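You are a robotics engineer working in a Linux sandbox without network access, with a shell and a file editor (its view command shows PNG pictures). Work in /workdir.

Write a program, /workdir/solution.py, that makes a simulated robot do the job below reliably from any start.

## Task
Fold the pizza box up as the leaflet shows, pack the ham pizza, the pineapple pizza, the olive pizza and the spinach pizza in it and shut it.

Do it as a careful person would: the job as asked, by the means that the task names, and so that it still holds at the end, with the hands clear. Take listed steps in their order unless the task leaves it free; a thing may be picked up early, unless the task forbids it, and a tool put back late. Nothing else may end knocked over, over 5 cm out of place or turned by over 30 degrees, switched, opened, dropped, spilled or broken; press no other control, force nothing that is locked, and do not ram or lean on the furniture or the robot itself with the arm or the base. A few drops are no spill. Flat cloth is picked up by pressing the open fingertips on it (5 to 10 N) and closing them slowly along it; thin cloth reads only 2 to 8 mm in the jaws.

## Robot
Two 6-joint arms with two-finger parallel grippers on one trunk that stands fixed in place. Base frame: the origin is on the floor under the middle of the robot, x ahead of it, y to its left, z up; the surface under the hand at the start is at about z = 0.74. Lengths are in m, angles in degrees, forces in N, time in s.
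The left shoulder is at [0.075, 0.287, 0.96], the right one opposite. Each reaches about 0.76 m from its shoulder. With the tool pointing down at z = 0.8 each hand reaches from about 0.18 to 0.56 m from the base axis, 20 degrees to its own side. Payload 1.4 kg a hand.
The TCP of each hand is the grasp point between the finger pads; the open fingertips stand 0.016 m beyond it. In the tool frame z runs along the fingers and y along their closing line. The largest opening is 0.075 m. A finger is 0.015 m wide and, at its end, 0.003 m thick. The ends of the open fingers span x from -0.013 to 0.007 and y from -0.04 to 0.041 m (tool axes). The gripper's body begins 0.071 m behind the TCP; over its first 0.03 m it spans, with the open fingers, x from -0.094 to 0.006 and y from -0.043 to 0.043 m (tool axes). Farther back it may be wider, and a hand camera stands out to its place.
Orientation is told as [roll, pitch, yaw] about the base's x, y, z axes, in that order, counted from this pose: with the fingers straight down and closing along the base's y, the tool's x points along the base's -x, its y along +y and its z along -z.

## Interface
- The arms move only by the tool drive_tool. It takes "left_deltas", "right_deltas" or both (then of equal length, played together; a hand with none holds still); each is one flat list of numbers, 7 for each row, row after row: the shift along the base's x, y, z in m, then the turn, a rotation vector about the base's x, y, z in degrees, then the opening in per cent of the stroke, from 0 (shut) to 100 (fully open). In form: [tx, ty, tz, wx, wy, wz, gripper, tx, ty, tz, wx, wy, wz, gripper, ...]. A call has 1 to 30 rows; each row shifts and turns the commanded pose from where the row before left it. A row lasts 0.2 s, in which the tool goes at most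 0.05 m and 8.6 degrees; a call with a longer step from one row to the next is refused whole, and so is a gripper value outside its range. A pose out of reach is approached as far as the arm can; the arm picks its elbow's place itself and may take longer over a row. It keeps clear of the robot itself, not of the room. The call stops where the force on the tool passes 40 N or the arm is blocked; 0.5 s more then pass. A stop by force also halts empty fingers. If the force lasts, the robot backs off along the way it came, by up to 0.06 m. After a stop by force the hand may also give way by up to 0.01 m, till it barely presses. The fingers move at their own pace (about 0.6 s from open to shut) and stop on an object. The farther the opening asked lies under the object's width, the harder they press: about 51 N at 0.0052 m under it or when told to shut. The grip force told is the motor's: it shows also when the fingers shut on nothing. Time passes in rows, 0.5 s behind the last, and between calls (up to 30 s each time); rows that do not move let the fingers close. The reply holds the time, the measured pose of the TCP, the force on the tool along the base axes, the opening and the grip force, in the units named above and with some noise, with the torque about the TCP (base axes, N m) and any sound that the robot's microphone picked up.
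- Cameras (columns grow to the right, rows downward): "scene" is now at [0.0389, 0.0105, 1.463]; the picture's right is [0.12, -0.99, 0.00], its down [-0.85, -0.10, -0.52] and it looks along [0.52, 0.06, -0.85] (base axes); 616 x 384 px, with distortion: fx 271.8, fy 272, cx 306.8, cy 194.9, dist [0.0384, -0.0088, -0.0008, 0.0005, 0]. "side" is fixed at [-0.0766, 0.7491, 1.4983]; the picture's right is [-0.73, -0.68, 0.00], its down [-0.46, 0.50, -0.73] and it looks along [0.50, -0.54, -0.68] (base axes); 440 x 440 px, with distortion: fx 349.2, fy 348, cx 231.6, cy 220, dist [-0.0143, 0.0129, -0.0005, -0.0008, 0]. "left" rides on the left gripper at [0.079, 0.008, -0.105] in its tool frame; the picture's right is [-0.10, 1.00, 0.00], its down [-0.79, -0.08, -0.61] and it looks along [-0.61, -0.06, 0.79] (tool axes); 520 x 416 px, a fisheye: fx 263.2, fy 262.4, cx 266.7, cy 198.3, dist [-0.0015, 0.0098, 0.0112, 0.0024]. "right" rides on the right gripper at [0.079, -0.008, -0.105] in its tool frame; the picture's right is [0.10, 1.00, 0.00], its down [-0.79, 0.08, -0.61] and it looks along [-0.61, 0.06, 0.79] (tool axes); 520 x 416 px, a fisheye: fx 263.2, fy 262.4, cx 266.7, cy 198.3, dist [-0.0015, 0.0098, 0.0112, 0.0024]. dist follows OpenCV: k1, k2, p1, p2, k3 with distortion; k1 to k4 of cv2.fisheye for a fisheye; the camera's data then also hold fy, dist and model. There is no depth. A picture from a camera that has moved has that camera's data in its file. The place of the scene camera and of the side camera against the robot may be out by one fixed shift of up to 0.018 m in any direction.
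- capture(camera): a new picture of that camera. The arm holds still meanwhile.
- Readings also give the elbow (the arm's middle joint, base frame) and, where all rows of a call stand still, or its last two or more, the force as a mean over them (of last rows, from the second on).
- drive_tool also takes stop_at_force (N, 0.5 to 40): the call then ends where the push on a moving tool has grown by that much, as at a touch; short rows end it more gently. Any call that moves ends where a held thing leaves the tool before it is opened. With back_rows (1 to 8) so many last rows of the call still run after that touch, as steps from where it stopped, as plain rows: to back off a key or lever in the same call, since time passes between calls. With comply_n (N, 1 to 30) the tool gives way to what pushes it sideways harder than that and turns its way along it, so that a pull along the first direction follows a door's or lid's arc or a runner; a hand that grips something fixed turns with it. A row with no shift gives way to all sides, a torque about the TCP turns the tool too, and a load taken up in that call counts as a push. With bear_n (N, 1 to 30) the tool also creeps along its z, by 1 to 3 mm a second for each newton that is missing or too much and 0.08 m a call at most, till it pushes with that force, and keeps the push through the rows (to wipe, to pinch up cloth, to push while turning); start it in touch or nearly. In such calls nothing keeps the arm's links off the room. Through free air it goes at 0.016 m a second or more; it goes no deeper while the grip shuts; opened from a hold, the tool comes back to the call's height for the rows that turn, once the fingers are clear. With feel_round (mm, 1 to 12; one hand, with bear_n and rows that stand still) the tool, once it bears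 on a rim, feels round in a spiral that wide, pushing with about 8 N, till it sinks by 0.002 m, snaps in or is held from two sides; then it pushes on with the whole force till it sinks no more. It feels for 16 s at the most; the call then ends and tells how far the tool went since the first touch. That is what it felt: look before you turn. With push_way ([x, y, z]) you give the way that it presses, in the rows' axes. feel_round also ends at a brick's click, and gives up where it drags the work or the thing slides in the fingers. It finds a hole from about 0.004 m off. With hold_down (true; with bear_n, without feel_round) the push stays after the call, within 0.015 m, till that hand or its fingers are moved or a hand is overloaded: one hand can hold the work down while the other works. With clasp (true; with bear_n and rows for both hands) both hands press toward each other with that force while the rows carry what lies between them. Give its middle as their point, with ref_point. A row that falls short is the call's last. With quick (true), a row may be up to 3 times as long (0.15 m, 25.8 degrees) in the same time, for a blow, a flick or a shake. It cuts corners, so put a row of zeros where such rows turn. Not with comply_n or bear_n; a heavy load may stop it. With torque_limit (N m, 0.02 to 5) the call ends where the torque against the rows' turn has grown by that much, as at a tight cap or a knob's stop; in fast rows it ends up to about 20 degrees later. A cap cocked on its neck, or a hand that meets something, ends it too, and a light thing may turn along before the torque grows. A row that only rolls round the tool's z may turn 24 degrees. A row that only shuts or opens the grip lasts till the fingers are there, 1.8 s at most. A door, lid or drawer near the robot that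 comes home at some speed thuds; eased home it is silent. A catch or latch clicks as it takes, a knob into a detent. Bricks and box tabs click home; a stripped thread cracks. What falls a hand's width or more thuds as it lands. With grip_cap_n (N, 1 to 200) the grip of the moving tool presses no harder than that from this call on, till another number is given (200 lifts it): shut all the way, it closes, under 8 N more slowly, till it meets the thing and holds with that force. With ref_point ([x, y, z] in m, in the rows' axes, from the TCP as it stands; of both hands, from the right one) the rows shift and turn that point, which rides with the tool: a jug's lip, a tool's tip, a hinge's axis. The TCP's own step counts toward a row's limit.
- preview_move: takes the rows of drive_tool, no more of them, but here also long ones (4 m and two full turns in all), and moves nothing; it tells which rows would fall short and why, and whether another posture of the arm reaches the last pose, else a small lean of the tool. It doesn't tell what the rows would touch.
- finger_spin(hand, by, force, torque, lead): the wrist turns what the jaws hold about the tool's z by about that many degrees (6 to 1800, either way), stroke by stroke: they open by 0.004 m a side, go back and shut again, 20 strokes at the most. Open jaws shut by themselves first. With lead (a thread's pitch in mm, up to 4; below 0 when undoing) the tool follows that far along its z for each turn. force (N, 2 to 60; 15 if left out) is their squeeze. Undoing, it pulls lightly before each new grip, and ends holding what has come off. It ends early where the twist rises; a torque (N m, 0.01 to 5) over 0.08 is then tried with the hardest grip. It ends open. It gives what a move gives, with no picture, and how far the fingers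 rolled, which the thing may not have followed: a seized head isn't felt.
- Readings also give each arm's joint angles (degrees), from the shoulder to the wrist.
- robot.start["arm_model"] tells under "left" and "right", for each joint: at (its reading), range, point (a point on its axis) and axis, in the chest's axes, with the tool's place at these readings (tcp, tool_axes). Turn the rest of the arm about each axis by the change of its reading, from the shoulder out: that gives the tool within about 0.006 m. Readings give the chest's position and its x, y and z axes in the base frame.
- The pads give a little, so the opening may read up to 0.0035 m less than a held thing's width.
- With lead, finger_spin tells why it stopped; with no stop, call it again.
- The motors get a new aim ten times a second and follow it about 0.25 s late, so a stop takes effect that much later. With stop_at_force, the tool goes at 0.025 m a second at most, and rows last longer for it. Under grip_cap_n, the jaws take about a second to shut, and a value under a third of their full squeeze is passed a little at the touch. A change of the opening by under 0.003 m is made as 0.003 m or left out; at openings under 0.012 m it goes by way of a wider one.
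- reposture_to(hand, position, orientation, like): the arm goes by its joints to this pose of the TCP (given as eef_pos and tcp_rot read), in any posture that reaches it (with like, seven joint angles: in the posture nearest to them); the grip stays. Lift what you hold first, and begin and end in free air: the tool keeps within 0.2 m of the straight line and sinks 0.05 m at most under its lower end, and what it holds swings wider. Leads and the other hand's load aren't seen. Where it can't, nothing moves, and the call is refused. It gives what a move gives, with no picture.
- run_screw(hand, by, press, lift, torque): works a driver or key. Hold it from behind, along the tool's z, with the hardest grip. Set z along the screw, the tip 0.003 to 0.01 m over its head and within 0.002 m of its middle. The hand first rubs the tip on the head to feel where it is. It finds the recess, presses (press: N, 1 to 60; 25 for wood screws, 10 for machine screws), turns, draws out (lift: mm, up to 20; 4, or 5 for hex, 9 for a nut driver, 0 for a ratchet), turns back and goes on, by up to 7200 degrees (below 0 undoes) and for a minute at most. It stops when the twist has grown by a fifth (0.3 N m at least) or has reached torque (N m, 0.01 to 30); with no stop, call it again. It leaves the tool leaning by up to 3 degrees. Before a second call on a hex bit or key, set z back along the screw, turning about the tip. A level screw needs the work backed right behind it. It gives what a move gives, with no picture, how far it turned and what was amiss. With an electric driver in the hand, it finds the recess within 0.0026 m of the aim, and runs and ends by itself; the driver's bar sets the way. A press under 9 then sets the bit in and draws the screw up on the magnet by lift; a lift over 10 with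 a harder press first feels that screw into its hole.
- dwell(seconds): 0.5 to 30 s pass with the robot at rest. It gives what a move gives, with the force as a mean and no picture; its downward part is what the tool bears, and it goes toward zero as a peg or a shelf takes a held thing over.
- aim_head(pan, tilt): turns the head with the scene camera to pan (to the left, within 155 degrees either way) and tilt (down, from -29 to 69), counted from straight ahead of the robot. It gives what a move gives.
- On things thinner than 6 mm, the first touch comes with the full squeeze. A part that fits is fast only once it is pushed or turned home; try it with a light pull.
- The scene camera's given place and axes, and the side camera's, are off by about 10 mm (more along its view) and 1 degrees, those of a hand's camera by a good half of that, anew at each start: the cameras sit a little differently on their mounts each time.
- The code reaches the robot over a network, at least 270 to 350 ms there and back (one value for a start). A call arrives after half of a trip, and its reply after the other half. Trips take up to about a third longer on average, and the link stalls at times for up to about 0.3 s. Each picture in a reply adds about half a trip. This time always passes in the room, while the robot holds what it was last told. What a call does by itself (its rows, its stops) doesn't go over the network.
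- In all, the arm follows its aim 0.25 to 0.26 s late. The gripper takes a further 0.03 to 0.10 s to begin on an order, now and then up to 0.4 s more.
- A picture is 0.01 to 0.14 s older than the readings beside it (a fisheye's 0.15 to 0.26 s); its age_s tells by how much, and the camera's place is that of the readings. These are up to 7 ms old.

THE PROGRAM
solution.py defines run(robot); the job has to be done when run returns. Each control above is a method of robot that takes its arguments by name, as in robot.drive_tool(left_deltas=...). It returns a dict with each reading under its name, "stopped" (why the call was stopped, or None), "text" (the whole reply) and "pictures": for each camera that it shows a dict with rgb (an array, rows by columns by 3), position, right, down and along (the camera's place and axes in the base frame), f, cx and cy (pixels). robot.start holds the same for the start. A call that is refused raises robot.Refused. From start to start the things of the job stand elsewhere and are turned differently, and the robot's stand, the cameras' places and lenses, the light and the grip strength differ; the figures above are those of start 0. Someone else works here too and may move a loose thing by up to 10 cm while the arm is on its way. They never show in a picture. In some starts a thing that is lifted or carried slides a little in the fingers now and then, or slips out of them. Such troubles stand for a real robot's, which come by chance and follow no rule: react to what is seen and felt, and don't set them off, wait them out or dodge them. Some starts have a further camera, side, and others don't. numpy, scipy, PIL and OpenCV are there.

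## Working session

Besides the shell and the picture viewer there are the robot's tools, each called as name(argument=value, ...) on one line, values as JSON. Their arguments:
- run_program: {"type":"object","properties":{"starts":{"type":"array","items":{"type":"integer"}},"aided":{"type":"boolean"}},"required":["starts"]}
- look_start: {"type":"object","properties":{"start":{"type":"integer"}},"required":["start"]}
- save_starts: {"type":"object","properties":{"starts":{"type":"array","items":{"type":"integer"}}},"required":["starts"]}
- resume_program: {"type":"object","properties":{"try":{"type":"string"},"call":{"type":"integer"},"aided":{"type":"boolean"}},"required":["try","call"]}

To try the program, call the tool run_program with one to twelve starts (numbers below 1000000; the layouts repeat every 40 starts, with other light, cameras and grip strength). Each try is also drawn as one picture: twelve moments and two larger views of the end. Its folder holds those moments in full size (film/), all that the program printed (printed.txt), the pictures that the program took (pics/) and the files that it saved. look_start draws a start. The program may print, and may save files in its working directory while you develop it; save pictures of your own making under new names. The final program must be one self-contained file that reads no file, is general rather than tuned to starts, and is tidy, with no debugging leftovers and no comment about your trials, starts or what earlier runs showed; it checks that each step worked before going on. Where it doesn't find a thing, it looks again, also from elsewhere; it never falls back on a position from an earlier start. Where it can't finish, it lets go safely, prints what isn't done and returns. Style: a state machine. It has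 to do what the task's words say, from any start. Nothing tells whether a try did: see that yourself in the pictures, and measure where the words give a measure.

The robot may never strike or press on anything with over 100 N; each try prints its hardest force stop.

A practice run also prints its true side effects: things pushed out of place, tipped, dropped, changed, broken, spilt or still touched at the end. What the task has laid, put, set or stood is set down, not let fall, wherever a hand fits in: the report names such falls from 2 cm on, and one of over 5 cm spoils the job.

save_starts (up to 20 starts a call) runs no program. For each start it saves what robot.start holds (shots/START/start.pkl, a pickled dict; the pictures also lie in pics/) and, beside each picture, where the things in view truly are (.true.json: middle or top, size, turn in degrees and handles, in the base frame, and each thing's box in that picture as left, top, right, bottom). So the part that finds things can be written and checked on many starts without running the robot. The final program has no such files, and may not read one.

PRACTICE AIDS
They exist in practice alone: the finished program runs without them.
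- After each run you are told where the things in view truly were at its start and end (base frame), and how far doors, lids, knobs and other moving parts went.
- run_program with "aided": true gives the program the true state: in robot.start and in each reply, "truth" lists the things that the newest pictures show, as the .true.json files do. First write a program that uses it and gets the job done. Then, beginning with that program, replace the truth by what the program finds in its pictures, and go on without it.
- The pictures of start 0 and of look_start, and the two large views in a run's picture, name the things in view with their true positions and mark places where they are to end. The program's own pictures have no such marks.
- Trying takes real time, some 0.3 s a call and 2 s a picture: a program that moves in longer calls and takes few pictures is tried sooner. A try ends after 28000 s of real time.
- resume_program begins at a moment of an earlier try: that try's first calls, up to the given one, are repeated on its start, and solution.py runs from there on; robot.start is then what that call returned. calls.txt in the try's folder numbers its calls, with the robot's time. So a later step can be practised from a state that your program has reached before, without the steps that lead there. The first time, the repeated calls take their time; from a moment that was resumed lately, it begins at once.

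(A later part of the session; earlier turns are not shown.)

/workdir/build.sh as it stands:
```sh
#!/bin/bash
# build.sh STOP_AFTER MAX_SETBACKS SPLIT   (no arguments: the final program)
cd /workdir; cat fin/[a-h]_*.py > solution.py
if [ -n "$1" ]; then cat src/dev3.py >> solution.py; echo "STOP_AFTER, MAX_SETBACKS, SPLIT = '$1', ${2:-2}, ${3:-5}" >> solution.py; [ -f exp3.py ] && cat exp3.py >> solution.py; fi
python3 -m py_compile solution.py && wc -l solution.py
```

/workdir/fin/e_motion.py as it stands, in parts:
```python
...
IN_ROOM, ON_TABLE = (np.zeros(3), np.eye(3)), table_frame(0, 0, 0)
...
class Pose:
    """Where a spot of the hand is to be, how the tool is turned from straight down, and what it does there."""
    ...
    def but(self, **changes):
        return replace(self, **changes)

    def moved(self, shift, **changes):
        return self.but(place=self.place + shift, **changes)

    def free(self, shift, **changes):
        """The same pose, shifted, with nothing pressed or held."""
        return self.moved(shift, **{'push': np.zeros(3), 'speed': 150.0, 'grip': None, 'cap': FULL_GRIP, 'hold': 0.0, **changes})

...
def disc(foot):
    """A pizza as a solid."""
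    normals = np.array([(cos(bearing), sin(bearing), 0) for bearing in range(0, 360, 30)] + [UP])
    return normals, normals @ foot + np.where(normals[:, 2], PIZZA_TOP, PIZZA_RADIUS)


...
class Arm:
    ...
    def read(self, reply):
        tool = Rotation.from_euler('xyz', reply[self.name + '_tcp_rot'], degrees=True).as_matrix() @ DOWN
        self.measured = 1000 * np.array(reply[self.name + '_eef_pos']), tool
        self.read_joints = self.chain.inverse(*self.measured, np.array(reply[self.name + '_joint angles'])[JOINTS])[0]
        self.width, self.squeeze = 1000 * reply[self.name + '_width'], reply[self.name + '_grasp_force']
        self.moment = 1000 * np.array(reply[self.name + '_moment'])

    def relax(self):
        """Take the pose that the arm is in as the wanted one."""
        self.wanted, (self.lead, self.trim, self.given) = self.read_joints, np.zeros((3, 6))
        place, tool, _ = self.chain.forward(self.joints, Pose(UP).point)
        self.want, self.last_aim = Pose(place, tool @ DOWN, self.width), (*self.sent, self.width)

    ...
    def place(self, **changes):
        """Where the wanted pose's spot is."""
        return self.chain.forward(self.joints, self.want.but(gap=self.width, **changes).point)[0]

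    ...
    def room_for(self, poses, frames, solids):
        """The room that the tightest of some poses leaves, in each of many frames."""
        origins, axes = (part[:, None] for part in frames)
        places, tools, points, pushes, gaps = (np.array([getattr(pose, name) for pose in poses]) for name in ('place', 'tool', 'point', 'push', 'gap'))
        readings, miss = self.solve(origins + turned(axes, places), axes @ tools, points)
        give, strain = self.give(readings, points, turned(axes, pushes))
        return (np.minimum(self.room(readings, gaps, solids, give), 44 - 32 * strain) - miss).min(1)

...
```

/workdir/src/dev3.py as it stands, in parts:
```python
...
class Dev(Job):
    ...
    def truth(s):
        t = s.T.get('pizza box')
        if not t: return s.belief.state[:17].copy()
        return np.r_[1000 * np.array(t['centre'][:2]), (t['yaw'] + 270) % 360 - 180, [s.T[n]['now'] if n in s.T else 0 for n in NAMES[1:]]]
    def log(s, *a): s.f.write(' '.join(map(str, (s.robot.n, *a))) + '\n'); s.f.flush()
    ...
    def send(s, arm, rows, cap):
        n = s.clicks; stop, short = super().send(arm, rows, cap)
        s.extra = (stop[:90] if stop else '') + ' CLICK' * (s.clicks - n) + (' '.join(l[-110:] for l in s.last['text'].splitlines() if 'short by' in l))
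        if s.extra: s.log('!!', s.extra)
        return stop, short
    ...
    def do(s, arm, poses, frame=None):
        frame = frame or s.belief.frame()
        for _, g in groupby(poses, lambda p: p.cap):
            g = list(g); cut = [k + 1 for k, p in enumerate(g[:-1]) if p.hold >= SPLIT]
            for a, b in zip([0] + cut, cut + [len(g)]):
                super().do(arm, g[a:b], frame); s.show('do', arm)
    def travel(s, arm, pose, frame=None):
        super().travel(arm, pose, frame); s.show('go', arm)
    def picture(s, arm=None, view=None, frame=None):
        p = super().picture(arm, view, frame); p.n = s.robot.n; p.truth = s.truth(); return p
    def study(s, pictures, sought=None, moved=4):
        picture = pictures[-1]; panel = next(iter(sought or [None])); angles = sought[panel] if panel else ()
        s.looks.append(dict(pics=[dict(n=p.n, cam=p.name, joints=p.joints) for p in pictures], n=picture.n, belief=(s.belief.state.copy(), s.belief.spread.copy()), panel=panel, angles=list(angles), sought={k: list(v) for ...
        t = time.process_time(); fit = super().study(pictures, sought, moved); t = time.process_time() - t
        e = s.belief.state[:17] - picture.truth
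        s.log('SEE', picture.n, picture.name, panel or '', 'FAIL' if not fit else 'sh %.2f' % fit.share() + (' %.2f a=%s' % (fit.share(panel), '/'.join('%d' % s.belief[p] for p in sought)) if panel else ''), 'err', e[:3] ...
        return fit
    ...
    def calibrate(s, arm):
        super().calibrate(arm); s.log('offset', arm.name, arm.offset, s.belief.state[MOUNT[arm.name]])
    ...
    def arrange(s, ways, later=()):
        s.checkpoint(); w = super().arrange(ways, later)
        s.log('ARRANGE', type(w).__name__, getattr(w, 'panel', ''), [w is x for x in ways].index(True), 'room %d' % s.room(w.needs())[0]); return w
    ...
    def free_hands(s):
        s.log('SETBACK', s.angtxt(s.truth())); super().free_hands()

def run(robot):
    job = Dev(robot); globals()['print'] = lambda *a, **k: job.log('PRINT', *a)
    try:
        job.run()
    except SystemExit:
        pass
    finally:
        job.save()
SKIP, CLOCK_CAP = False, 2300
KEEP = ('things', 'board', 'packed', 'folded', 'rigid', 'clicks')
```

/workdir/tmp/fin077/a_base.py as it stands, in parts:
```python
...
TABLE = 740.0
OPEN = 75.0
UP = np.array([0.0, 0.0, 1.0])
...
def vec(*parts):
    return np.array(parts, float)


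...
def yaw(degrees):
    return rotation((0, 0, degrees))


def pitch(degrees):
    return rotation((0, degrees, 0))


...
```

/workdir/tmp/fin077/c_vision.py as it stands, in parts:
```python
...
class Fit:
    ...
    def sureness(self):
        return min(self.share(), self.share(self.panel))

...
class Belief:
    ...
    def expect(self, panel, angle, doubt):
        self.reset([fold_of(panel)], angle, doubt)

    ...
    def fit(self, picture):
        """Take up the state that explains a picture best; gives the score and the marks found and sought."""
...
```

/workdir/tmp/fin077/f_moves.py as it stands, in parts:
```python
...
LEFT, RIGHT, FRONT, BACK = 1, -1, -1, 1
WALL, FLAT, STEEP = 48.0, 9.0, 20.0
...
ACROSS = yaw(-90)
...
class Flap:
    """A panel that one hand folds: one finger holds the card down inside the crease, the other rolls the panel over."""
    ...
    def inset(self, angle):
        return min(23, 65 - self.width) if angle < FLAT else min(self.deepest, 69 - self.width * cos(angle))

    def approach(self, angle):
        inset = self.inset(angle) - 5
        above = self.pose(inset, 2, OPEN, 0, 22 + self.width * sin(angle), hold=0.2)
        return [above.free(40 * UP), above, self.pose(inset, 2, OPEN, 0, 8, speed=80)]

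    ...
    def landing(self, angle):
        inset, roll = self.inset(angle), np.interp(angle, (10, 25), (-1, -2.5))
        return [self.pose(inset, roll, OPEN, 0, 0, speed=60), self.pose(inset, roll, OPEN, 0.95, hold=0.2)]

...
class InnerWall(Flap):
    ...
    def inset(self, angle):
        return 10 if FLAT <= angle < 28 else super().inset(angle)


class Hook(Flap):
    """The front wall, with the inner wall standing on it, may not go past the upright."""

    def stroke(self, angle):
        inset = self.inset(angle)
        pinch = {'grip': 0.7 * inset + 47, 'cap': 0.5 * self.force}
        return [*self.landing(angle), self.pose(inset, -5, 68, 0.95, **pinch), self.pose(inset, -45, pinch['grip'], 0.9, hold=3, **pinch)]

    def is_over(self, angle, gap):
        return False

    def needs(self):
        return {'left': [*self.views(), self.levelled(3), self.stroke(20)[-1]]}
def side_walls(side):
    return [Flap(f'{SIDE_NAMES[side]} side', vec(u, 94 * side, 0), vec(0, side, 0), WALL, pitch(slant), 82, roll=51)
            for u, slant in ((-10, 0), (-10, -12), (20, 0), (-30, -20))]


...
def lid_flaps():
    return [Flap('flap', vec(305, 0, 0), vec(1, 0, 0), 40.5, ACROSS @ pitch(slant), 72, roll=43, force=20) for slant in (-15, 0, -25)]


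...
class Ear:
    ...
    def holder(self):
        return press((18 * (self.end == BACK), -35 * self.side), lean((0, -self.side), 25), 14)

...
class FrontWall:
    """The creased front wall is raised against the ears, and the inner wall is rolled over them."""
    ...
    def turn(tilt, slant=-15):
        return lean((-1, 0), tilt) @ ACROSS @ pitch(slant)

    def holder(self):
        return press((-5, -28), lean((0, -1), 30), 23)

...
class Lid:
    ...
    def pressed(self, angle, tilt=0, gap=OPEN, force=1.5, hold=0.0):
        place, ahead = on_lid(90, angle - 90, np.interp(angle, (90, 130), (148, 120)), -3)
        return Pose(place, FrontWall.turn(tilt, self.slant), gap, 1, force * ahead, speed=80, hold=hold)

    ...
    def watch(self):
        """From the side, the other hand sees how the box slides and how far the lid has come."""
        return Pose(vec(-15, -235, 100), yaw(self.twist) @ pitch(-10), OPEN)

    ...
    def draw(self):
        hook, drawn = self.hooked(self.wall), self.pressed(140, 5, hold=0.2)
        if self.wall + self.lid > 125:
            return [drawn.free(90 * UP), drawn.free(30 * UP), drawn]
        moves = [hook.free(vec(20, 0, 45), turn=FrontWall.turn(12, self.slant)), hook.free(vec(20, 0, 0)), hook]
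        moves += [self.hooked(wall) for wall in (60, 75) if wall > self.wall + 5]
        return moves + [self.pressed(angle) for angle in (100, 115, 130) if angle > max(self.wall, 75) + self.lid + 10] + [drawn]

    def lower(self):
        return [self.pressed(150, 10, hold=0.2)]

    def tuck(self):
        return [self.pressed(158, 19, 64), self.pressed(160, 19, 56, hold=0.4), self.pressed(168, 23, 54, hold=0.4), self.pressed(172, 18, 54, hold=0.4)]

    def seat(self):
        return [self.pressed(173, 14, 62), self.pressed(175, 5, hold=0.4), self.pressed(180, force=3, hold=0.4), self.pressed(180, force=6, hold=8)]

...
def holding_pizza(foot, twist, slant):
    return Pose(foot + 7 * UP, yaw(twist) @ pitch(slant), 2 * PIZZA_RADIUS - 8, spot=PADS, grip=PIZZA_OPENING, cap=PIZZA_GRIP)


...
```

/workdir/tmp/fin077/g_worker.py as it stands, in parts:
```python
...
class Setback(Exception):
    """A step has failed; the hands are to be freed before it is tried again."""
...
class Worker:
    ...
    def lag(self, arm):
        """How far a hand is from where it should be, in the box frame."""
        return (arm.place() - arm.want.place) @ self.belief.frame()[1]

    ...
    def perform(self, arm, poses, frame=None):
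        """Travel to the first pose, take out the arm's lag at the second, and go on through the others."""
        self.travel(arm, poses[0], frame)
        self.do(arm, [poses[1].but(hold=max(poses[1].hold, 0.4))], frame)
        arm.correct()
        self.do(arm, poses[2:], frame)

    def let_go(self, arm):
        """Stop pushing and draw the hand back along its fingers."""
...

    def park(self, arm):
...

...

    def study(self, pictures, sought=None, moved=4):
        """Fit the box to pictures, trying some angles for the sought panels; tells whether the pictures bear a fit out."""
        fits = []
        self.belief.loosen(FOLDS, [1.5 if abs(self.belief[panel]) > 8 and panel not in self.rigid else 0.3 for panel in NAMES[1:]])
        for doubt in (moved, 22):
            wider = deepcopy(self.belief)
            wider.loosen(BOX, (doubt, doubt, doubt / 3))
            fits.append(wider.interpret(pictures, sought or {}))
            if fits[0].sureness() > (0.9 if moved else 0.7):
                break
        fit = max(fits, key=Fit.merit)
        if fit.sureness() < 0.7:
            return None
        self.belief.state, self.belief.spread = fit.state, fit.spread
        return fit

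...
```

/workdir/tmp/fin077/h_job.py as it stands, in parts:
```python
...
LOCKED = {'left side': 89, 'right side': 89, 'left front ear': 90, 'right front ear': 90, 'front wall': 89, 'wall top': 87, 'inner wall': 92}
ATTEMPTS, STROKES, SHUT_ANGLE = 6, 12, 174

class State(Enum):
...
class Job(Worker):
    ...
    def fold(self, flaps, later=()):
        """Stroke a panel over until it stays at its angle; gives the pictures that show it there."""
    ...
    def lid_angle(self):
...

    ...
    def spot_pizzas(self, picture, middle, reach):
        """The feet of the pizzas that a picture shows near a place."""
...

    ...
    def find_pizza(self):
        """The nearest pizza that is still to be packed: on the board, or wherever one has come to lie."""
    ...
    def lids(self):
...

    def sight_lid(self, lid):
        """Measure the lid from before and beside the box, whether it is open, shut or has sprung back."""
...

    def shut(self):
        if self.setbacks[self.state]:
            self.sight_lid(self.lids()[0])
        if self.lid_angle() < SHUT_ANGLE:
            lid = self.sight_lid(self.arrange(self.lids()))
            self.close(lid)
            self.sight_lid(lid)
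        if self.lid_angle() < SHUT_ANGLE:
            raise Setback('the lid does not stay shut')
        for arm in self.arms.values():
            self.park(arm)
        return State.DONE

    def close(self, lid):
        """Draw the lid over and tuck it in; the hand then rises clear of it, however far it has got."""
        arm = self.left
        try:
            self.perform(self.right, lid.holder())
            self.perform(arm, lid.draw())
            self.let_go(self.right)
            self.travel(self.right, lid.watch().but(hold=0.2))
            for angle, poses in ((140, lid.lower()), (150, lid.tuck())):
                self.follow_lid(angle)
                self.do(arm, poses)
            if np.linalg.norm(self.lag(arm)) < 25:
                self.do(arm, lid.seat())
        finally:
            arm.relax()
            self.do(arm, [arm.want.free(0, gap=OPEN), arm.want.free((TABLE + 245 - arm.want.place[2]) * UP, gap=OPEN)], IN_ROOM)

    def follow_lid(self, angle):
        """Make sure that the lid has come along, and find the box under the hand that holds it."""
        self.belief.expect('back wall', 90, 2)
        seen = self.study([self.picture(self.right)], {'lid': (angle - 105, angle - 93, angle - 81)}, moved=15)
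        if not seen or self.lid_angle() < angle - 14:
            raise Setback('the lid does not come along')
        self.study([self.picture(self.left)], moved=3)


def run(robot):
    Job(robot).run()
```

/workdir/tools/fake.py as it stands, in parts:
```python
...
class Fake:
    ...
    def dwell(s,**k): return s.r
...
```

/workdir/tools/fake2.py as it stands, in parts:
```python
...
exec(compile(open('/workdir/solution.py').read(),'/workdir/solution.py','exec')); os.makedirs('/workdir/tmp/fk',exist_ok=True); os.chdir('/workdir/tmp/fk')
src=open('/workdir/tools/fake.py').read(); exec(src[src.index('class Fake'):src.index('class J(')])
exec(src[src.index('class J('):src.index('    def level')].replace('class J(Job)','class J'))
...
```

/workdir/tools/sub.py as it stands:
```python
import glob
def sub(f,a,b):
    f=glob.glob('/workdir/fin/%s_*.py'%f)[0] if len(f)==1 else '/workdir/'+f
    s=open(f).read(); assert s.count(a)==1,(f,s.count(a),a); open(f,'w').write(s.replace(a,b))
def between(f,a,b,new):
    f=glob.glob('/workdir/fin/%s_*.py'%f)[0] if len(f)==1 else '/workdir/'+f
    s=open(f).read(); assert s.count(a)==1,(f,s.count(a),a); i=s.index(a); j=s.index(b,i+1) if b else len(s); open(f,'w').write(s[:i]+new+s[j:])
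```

```bash
cd /workdir && for r in 077_start45 077_start46 077_start47 077_start49 077_start50 077_start51 077_start52 077_start53 077_start54 077_start55 077_start56 076_start1 076_start2 076_start3 076_start32 076_start33 076_start34 076_start37 076_start39; do echo -n "$r: "; awk '/STROKE flap/{n=NR; buf=""} n && NR>=n && NR<=n+7 {if ($2=="STROKE") buf=buf " [" $4 "]"; else if ($2=="do") {w=""; f=""; for(i=1;i<=NF;i++){if($i~/^w[0-9]/)w=$i; if($i~/^flap=/)f=$i}; buf=buf " " $3 "," $5 " " w " " f ";"}} END{print buf}' runs/$r/dev.txt | sed 's/L\[//g; s/\]//g; s/flap=/^/g'; done
```

```text
077_start45:  [14 281,31 w75/0 ; 283,11 w75/0 ; 278,0 w75/0 ; 282,2 w9/11 ^148; 290,87 w73/0 ^74;
077_start46:  [22 281,37 w75/0 ; 280,6 w75/0 ; 278,0 w74/0 ; 286,1 w20/0 ^121; 292,4 w2/19 ^136; 292,90 w73/0 ^78;
077_start47:  [40 278,46 w74/0 ; 284,10 w74/0 ; 281,2 w73/0 ; 289,7 w4/11 ^137; 290,8 w3/20 ; 300,93 w73/0 ^77;
077_start49:  [11 271,26 w74/0 ; 272,10 w74/0 ; 269,0 w73/0 ; 278,4 w4/9 ^137; 278,92 w73/0 ^71;
077_start50:  [31 273,42 w73/0 ; 272,11 w73/0 ; 267,-2 w73/0 ; 271,0 w11/1 ^135; 277,5 w3/19 ; 287,90 w73/0 ^77;
077_start51:  [14 269,31 w75/0 ; 272,10 w75/0 ; 269,0 w74/0 ; 279,9 w3/12 ^136; 285,94 w74/0 ^78;
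077_start52:  [36 293,43 w73/0 ; 294,10 w73/0 ; 292,2 w73/0 ; 302,5 w3/9 ^134; 302,6 w3/17 ; 308,90 w73/0 ^79;
077_start53:  [16 273,30 w73/0 ; 273,11 w73/0 ; 268,-1 w72/0 ; 275,6 w6/12 ^141; 281,91 w74/0 ^75;
077_start54:  [62 279,57 w73/0 ; 278,12 w73/0 ; 270,-2 w73/0 ; 271,0 w9/25 ^159; 272,0 w9/21 ; 280,89 w73/0 ^95;
077_start55:  [36 281,41 w73/0 ; 289,12 w73/0 ; 280,2 w73/0 ; 284,2 w10/10 ^151; 291,8 w3/20 ^137; 300,93 w73/0 ^80;
077_start56:  [33 276,41 w75/0 ; 277,10 w75/0 ; 273,1 w75/0 ; 275,2 w9/20 ^154; 275,3 w8/16 ; 280,85 w73/0 ^91;
076_start1:  [9 272,23 w75/0 ; 268,12 w75/0 ; 263,-1 w75/0 ; 266,0 w9/14 ^152; 273,90 w73/0 ^76;
076_start2:  [31 280,40 w74/0 ; 277,10 w74/0 ; 272,-2 w73/0 ; 275,-1 w19/0 ^124; 283,4 w3/19 ^136; 290,88 w74/0 ^77;
076_start3:  [42 275,45 w74/0 ; 276,8 w74/0 ; 272,-1 w73/0 ; 275,1 w10/7 ^151; 281,7 w3/19 ^137; 288,92 w74/0 ^79;
076_start32:  [59 285,55 w74/0 ; 287,9 w74/0 ; 282,-1 w73/0 ; 292,10 w2/32 ^134; 290,8 w3/15 ^138; 304,96 w73/0 ^77;
076_start33:  [25 290,34 w75/0 ; 286,10 w75/0 ; 281,2 w75/0 ; 296,4 w34/5 ^85; 299,4 w3/19 ^135; 305,93 w73/0 ^79;
076_start34:  [35 274,46 w73/0 ; 274,11 w73/0 ; 271,-1 w73/0 ; 276,1 w11/0 ^136; 282,5 w3/20 ; 287,87 w74/0 ^78;
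076_start37:  [18 275,33 w73/0 ; 273,4 w73/0 ; 271,0 w72/0 ; 275,2 w16/0 ^134; 274,85 w73/0 ^74;
076_start39:  [11 280,27 w74/0 ; 282,12 w74/0 ; 276,0 w74/0 ; 281,5 w6/13 ^143; 284,84 w74/0 ^75;
```

```bash
cd /workdir && python3 - <<'E'
import sys; sys.path.insert(0,'/workdir/tools')
from sub import *
sub('f',"for u, slant in ((-10, 0), (-10, -12), (20, 0), (-30, -20))]","for u, slant in ((-10, 0), (-10, -12), (20, 0), (20, -17), (5, -22), (35, -28))]")
sub('f','''        return 10 if FLAT <= angle < 28 else super().inset(angle)
''','''        return 10 if FLAT <= angle < 28 else super().inset(angle)

    def needs(self):
        return {'left': [*super().needs()['left'], self.approach(FLAT)[-1], self.landing(FLAT)[-1]]}


class LidFlap(Flap):
    """The flap is not bent for long: it has to keep the spring that holds the lid shut."""

    def is_over(self, angle, gap):
        return gap > 12 and super().is_over(angle, gap)

    def overbend(self, angle):
        return [pose.but(hold=2) for pose in super().overbend(angle)]
''')
sub('f',"return [Flap('flap', vec(305, 0, 0), vec(1, 0, 0), 40.5, ACROSS @ pitch(slant), 72, roll=43","return [LidFlap('flap', vec(305, 0, 0), vec(1, 0, 0), 40.5, ACROSS @ pitch(slant), 70, roll=43")
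sub('f',"return Pose(vec(-15, -235, 100), yaw(self.twist) @ pitch(-10), OPEN)","return Pose(vec(-15, -90, 100) - 145 * yaw(self.twist)[:, 0], yaw(self.twist) @ pitch(-22), OPEN)")
sub('f',"self.pressed(180, force=3, hold=0.4), self.pressed(180, force=6, hold=8)]",'''self.pressed(180, -6, force=3, hold=0.4), self.pressed(180, -6, force=6, hold=8)]

    def press(self):
        """Shut fingers press a lid home that stands a little ajar."""
        return [pose.moved(WALL * UP) for pose in press((-50, 0), FrontWall.turn(0, self.slant), 10)]''')
sub('g',"def study(self, pictures, sought=None, moved=4):","def study(self, pictures, sought=None, moved=4, sure=0.7):")
sub('g',"if fit.sureness() < 0.7:","if fit.sureness() < sure:")
sub('h',"ATTEMPTS, STROKES, SHUT_ANGLE = 6, 12, 174","ATTEMPTS, STROKES = 6, 12\nAJAR, SHUT, FLUSH = 166, 174, 178")
between('h',"    def shut(self):","def run(robot):",'''    def shut(self):
        lid = self.sight_lid(self.lids()[0]) if self.setbacks[self.state] else None
        if self.lid_angle() < AJAR:
            lid = self.sight_lid(self.arrange(self.lids()))
            self.close(lid)
            self.sight_lid(lid)
        if AJAR <= self.lid_angle() < FLUSH:
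            self.perform(self.left, lid.press())
            self.robot.dwell(seconds=5)
            self.let_go(self.left)
            self.sight_lid(lid)
        if self.lid_angle() < SHUT:
            raise Setback('the lid does not stay shut')
        for arm in self.arms.values():
            self.park(arm)
        return State.DONE

    def close(self, lid):
        """Draw the lid over and tuck it in; the hand then rises clear of it, however far it has got."""
        arm = self.left
        try:
            self.perform(self.right, lid.holder())
            self.perform(arm, lid.draw())
            self.let_go(self.right)
            self.travel(self.right, lid.watch().but(hold=0.2))
            if not self.follow_lid(140):
                raise Setback('the lid does not come along')
            self.do(arm, lid.lower())
            self.follow_lid(150)
            self.do(arm, lid.tuck())
            if np.linalg.norm(self.lag(arm)) < 25:
                self.do(arm, lid.seat())
        finally:
            arm.relax()
            self.do(arm, [arm.want.free(0, gap=OPEN), arm.want.free((TABLE + 245 - arm.want.place[2]) * UP, gap=OPEN)], IN_ROOM)

    def follow_lid(self, angle):
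        """Find the box under the hand that holds its lid; tells whether the lid has come along."""
        self.belief.expect('back wall', 90, 2)
        pictures = [self.picture(self.right), self.picture(self.left)]
        seen = self.study(pictures, {'lid': (angle - 105, angle - 93, angle - 81)}, moved=15, sure=0.55)
        return seen and self.lid_angle() > angle - 14


''')
s=open('src/dev3.py').read()
s=s.replace("def study(s, pictures, sought=None, moved=4):","def study(s, pictures, sought=None, moved=4, sure=0.7):").replace("super().study(pictures, sought, moved);","super().study(pictures, sought, moved, sure);").replace("SKIP, CLOCK_CAP = False, 2300","SKIP, CLOCK_CAP = False, 2700")
open('src/dev3.py','w').write(s)
E
cat > exp3.py <<'E'
class Dev(Dev):
    def raw(s, n, gap, cap, wiggle=0):
        rows = np.array([[0, 0, wiggle * (-1) ** k / 1000, 0, 0, 0, 100 * gap / OPEN] for k in range(n)], float)
        t = s.clock; stop, _ = s.send(s.right, rows, cap); a = s.right
        if stop: a.sent = a.measured
        s.txt += ' %.1f/%.1f(%.1f)%s' % (a.width, a.squeeze, s.clock - t, 'STOP' if stop else '')
    def sides(s):
        box = s.truth()[:2]
        if min(np.abs(box - b).max() for b in ((388, 50), (369, 44), (392, 43))) < 3:
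            s.fold(side_walls(LEFT)); raise SystemExit
        s.park(s.left); s.calibrate(s.right); arm = s.right
        feet = s.find_pizza()[1]
        for k, foot in enumerate(feet):
            name = min((n for n in s.T if n.endswith(' pizza')), key=lambda n: np.linalg.norm(1000 * np.array(s.T[n]['centre'][:2]) - foot[:2]))
            v = (k + int(box[0])) % 4
            for rep in range(3):
                solids = [s.things['leaflet'], *(disc(e) for e in feet if np.linalg.norm(e - foot) > 35)]
                grip = max((holding_pizza(foot, twist, -24) for twist in (35, 10, 60, -15, 85, -40)), key=lambda g: min(arm.room_for([g.but(gap=OPEN), g.free(70 * UP)], [p[None] for p in IN_ROOM], solids)[0], 12))
                s.txt = ''
                try:
                    s.perform(arm, [grip.free(60 * UP, gap=OPEN), grip.free(40 * UP, gap=OPEN)], IN_ROOM)
                    new = min(s.spot_pizzas(s.picture(arm), foot, 130) or [foot], key=lambda e: np.linalg.norm(e - foot))
                    if np.linalg.norm(new - foot) < 18: grip = grip.moved(new - foot); foot = new
                    s.do(arm, [grip.free(24 * UP, gap=OPEN), grip.free(0, gap=OPEN, speed=60, hold=0.2)], IN_ROOM)
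                    grip = grip.moved(1.5 * max(arm.place()[2] - grip.place[2] - 3, 0) * UP)
                    s.do(arm, [grip.free(0, gap=OPEN)], IN_ROOM)
                    order, cap = [(0, 4.5), (0, 2.5), (0, 3.5), (43.8, 200)][v]
                    if v < 2: s.raw(1, 0, cap); s.raw(2, 0, cap)
                    elif v == 2: s.raw(1, 53, 200); s.raw(4, 0, cap, 0.5); s.raw(4, 0, cap, 0.5); s.raw(4, 0, cap, 0.5)
                    else: s.raw(1, 51, 200); s.raw(1, 47.3, 200); s.raw(1, 43.8, 200)
                    grip = grip.but(grip=order, cap=cap); arm.want = arm.want.but(grip=order, cap=cap, gap=44); arm.last_aim = (*arm.last_aim[:2], order)
                    for pose in (grip.moved(18 * UP, speed=100, hold=0.4), grip.moved(-1 * UP, speed=60, hold=0.2)):
                        try: s.do(arm, [pose], IN_ROOM)
                        except Setback: s.txt += ' LOST'
                        s.txt += ' | %.1f/%.1f%s' % (arm.width, arm.squeeze, ' LOST' * ('held' in s.extra))
                    s.do(arm, [grip.free(0, gap=62, hold=0.4), grip.free(50 * UP, gap=62)], IN_ROOM)
                except Setback as e:
                    s.txt += ' SETBACK ' + str(e)[:50]; s.free_hands()
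                s.log('PIZ', 'v%d' % v, name[:4], s.txt)
        raise SystemExit
E
./build.sh DONE 3 5 && cat tools/fake2.py | head -40; timeout 200 python3 tools/fake2.py 5 | tail -5; grep -c . tmp/fk/dev.txt; grep "PIZ\|CRASH" -A0 tmp/fk/dev.txt | head -5; tail -5 tmp/fk/dev.txt
```

```text
2031 solution.py
"""Smoke test of the built solution.py (dev or final) with perfect tracking and stubbed looks."""
import sys,os,pickle
LAY=pickle.load(open('/workdir/tmp/layouts.pkl','rb')); S=int(sys.argv[1]); st=pickle.load(open(f'/workdir/shots/{S}/start.pkl','rb'))
exec(compile(open('/workdir/solution.py').read(),'/workdir/solution.py','exec')); os.makedirs('/workdir/tmp/fk',exist_ok=True); os.chdir('/workdir/tmp/fk')
src=open('/workdir/tools/fake.py').read(); exec(src[src.index('class Fake'):src.index('class J(')])
exec(src[src.index('class J('):src.index('    def level')].replace('class J(Job)','class J'))
for n in ('study','spot_pizzas','picture'): setattr(Job,n,getattr(J,n))
_i=Job.__init__
def init(s,robot): R.job=s; _i(s,robot)
Job.__init__=init
l=LAY[S]; find_box=lambda p,b:l['box']; find_board=lambda p:(l['board'],1); find_leaflet=lambda p:(l['leaflet'] if l['sure'] else vec(560,380,0),1)
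Belief.sight_fingertips=lambda *a:True
R=Fake(st); run(R); sys.stdout.write('t=%d calls=%d miss=%.1f state=%s %s\n'%(R.t,R.n,R.worst,R.job.state.name,dict(R.job.setbacks)))
t=6 calls=2 miss=0.0 state=SURVEY {<State.SURVEY: 'finding the blank, the pizzas and the leaflet'>: 3}
11
6 PRINT Setback in finding the blank, the pizzas and the leaflet: J.study() takes from 2 to 4 positional arguments but 5 were given
6 SETBACK 
8 PRINT Setback in finding the blank, the pizzas and the leaflet: J.study() takes from 2 to 4 positional arguments but 5 were given
8 SETBACK 
9 CHECKPOINT SURVEY
```

```bash
cd /workdir && grep -n "def study" -A12 tools/fake.py | head -30; sed -i 's/def study(s,pictures,sought=None,moved=4)/def study(s,pictures,sought=None,moved=4,sure=.7)/; s/def study(s, pictures, sought=None, moved=4)/def study(s, pictures, sought=None, moved=4, sure=.7)/' tools/fake.py; timeout 200 python3 tools/fake2.py 5 | tail -5;  grep "PIZ\|CRASH" -A0 tmp/fk/dev.txt | head -12; tail -3 tmp/fk/dev.txt
```

```text
22:    def study(s,picture,sought=None,moved=4):
23-        panel=next(iter(sought or [None])); angles=sought[panel] if panel else ()
24-        if s.state.name=='SHUT' and panel=='back wall':
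25-            if s.belief['lid']>30: s.belief.expect('lid',90,1)
26-        elif panel=='lid': s.belief.expect('lid',angles[1],1)
27-        elif panel=='back wall' and len(angles)>2: s.belief.expect(panel,39,1)
28-        elif panel and len(angles)>2: s.belief.expect(panel,min(max(angles)-(25 if max(angles)<85 else 8),90),1)
29-        if panel=='front wall' and s.state.name=='LOCK' and len(angles)==1: s.belief.expect(panel,33,1)
30-        if panel=='front wall' and s.state.name=='FRONT_WALL' and len(angles)>2: s.belief.expect(panel,min(s.belief[panel],33),1)
31-        return Fit(panel or 'floor',0,0,0,np.full(15,5.),np.full(15,5.))
32-    def spot_pizzas(s,picture,middle,reach):
33-        o,A=s.belief.frame()
34-        if reach==100: return [(o+A@vec(*p,3)) for p in SLOT_PLACES[:len(s.packed)+1]]
t=6 calls=2 miss=0.0 state=SURVEY {<State.SURVEY: 'finding the blank, the pizzas and the leaflet'>: 3}
8 PRINT Setback in finding the blank, the pizzas and the leaflet: J.study() takes from 2 to 4 positional arguments but 5 were given
8 SETBACK 
9 CHECKPOINT SURVEY
```

```bash
cd /workdir && sed -i 's/def study(s,picture,sought=None,moved=4)/def study(s,picture,sought=None,moved=4,sure=.7)/' tools/fake.py; timeout 200 python3 tools/fake2.py 5 | tail -5;  grep "PIZ\|CRASH" -A0 tmp/fk/dev.txt | head -12; tail -3 tmp/fk/dev.txt
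```

```text
t=95 calls=27 miss=0.0 state=SIDES {<State.SIDES: 'raising the side walls'>: 3}
33 !!  CLICK
33 go R[10 -639 243] e[-7 0 3] F[1 0 0] w75/3 |  
34 CHECKPOINT SIDES
```

```bash
cd /workdir && grep "PRINT\|CRASH" -A0 tmp/fk/dev.txt | head -4; sed -n 32,40p tools/fake.py
```

```text
16 PRINT Setback in raising the side walls: min() iterable argument is empty
--
24 PRINT Setback in raising the side walls: min() iterable argument is empty
--
    def spot_pizzas(s,picture,middle,reach):
        o,A=s.belief.frame()
        if reach==100: return [(o+A@vec(*p,3)) for p in SLOT_PLACES[:len(s.packed)+1]]
        return [(s.board[0]+s.board[1]@vec(*p,10)) for p in [(45,45),(-45,45),(45,-45),(-45,-45)][len(s.packed):]]
    def picture(s,arm=None,view=None,frame=None):
        if view: s.travel(arm,view,frame)
        return Picture('scene',s.robot.start['pictures']['scene'])
    def level(s,flap): return 2.4
    def step(s):
```

```bash
cd /workdir && sed -i "s/\[:2\]) - foot\[:2\]))$/[:2]) - foot[:2]), default='none')/" exp3.py && ./build.sh DONE 3 5 && timeout 200 python3 tools/fake2.py 5 | tail -5;  grep "PIZ\|CRASH\|PRINT" -A0 tmp/fk/dev.txt | grep -v '^--' | head -12
```

```text
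2031 solution.py
t=223 calls=131 miss=0.0 state=SIDES {}
26 PIZ v3 none  75.0/3.0(0.0) 75.0/3.0(0.0) 75.0/3.0(0.0) | 44.0/3.0 | 44.0/3.0
36 PIZ v3 none  75.0/3.0(0.0) 75.0/3.0(0.0) 75.0/3.0(0.0) | 44.0/3.0 | 44.0/3.0
46 PIZ v3 none  75.0/3.0(0.0) 75.0/3.0(0.0) 75.0/3.0(0.0) | 44.0/3.0 | 44.0/3.0
55 PIZ v0 none  75.0/3.0(0.0) 75.0/3.0(0.0) | 44.0/3.0 | 44.0/3.0
64 PIZ v0 none  75.0/3.0(0.0) 75.0/3.0(0.0) | 44.0/3.0 | 44.0/3.0
73 PIZ v0 none  75.0/3.0(0.0) 75.0/3.0(0.0) | 44.0/3.0 | 44.0/3.0
82 PIZ v1 none  75.0/3.0(0.0) 75.0/3.0(0.0) | 44.0/3.0 | 44.0/3.0
91 PIZ v1 none  75.0/3.0(0.0) 75.0/3.0(0.0) | 44.0/3.0 | 44.0/3.0
100 PIZ v1 none  75.0/3.0(0.0) 75.0/3.0(0.0) | 44.0/3.0 | 44.0/3.0
111 PIZ v2 none  75.0/3.0(0.0) 75.0/3.0(0.0) 75.0/3.0(0.0) 75.0/3.0(0.0) | 44.0/3.0 | 44.0/3.0
122 PIZ v2 none  75.0/3.0(0.0) 75.0/3.0(0.0) 75.0/3.0(0.0) 75.0/3.0(0.0) | 44.0/3.0 | 44.0/3.0
133 PIZ v2 none  75.0/3.0(0.0) 75.0/3.0(0.0) 75.0/3.0(0.0) 75.0/3.0(0.0) | 44.0/3.0 | 44.0/3.0
```

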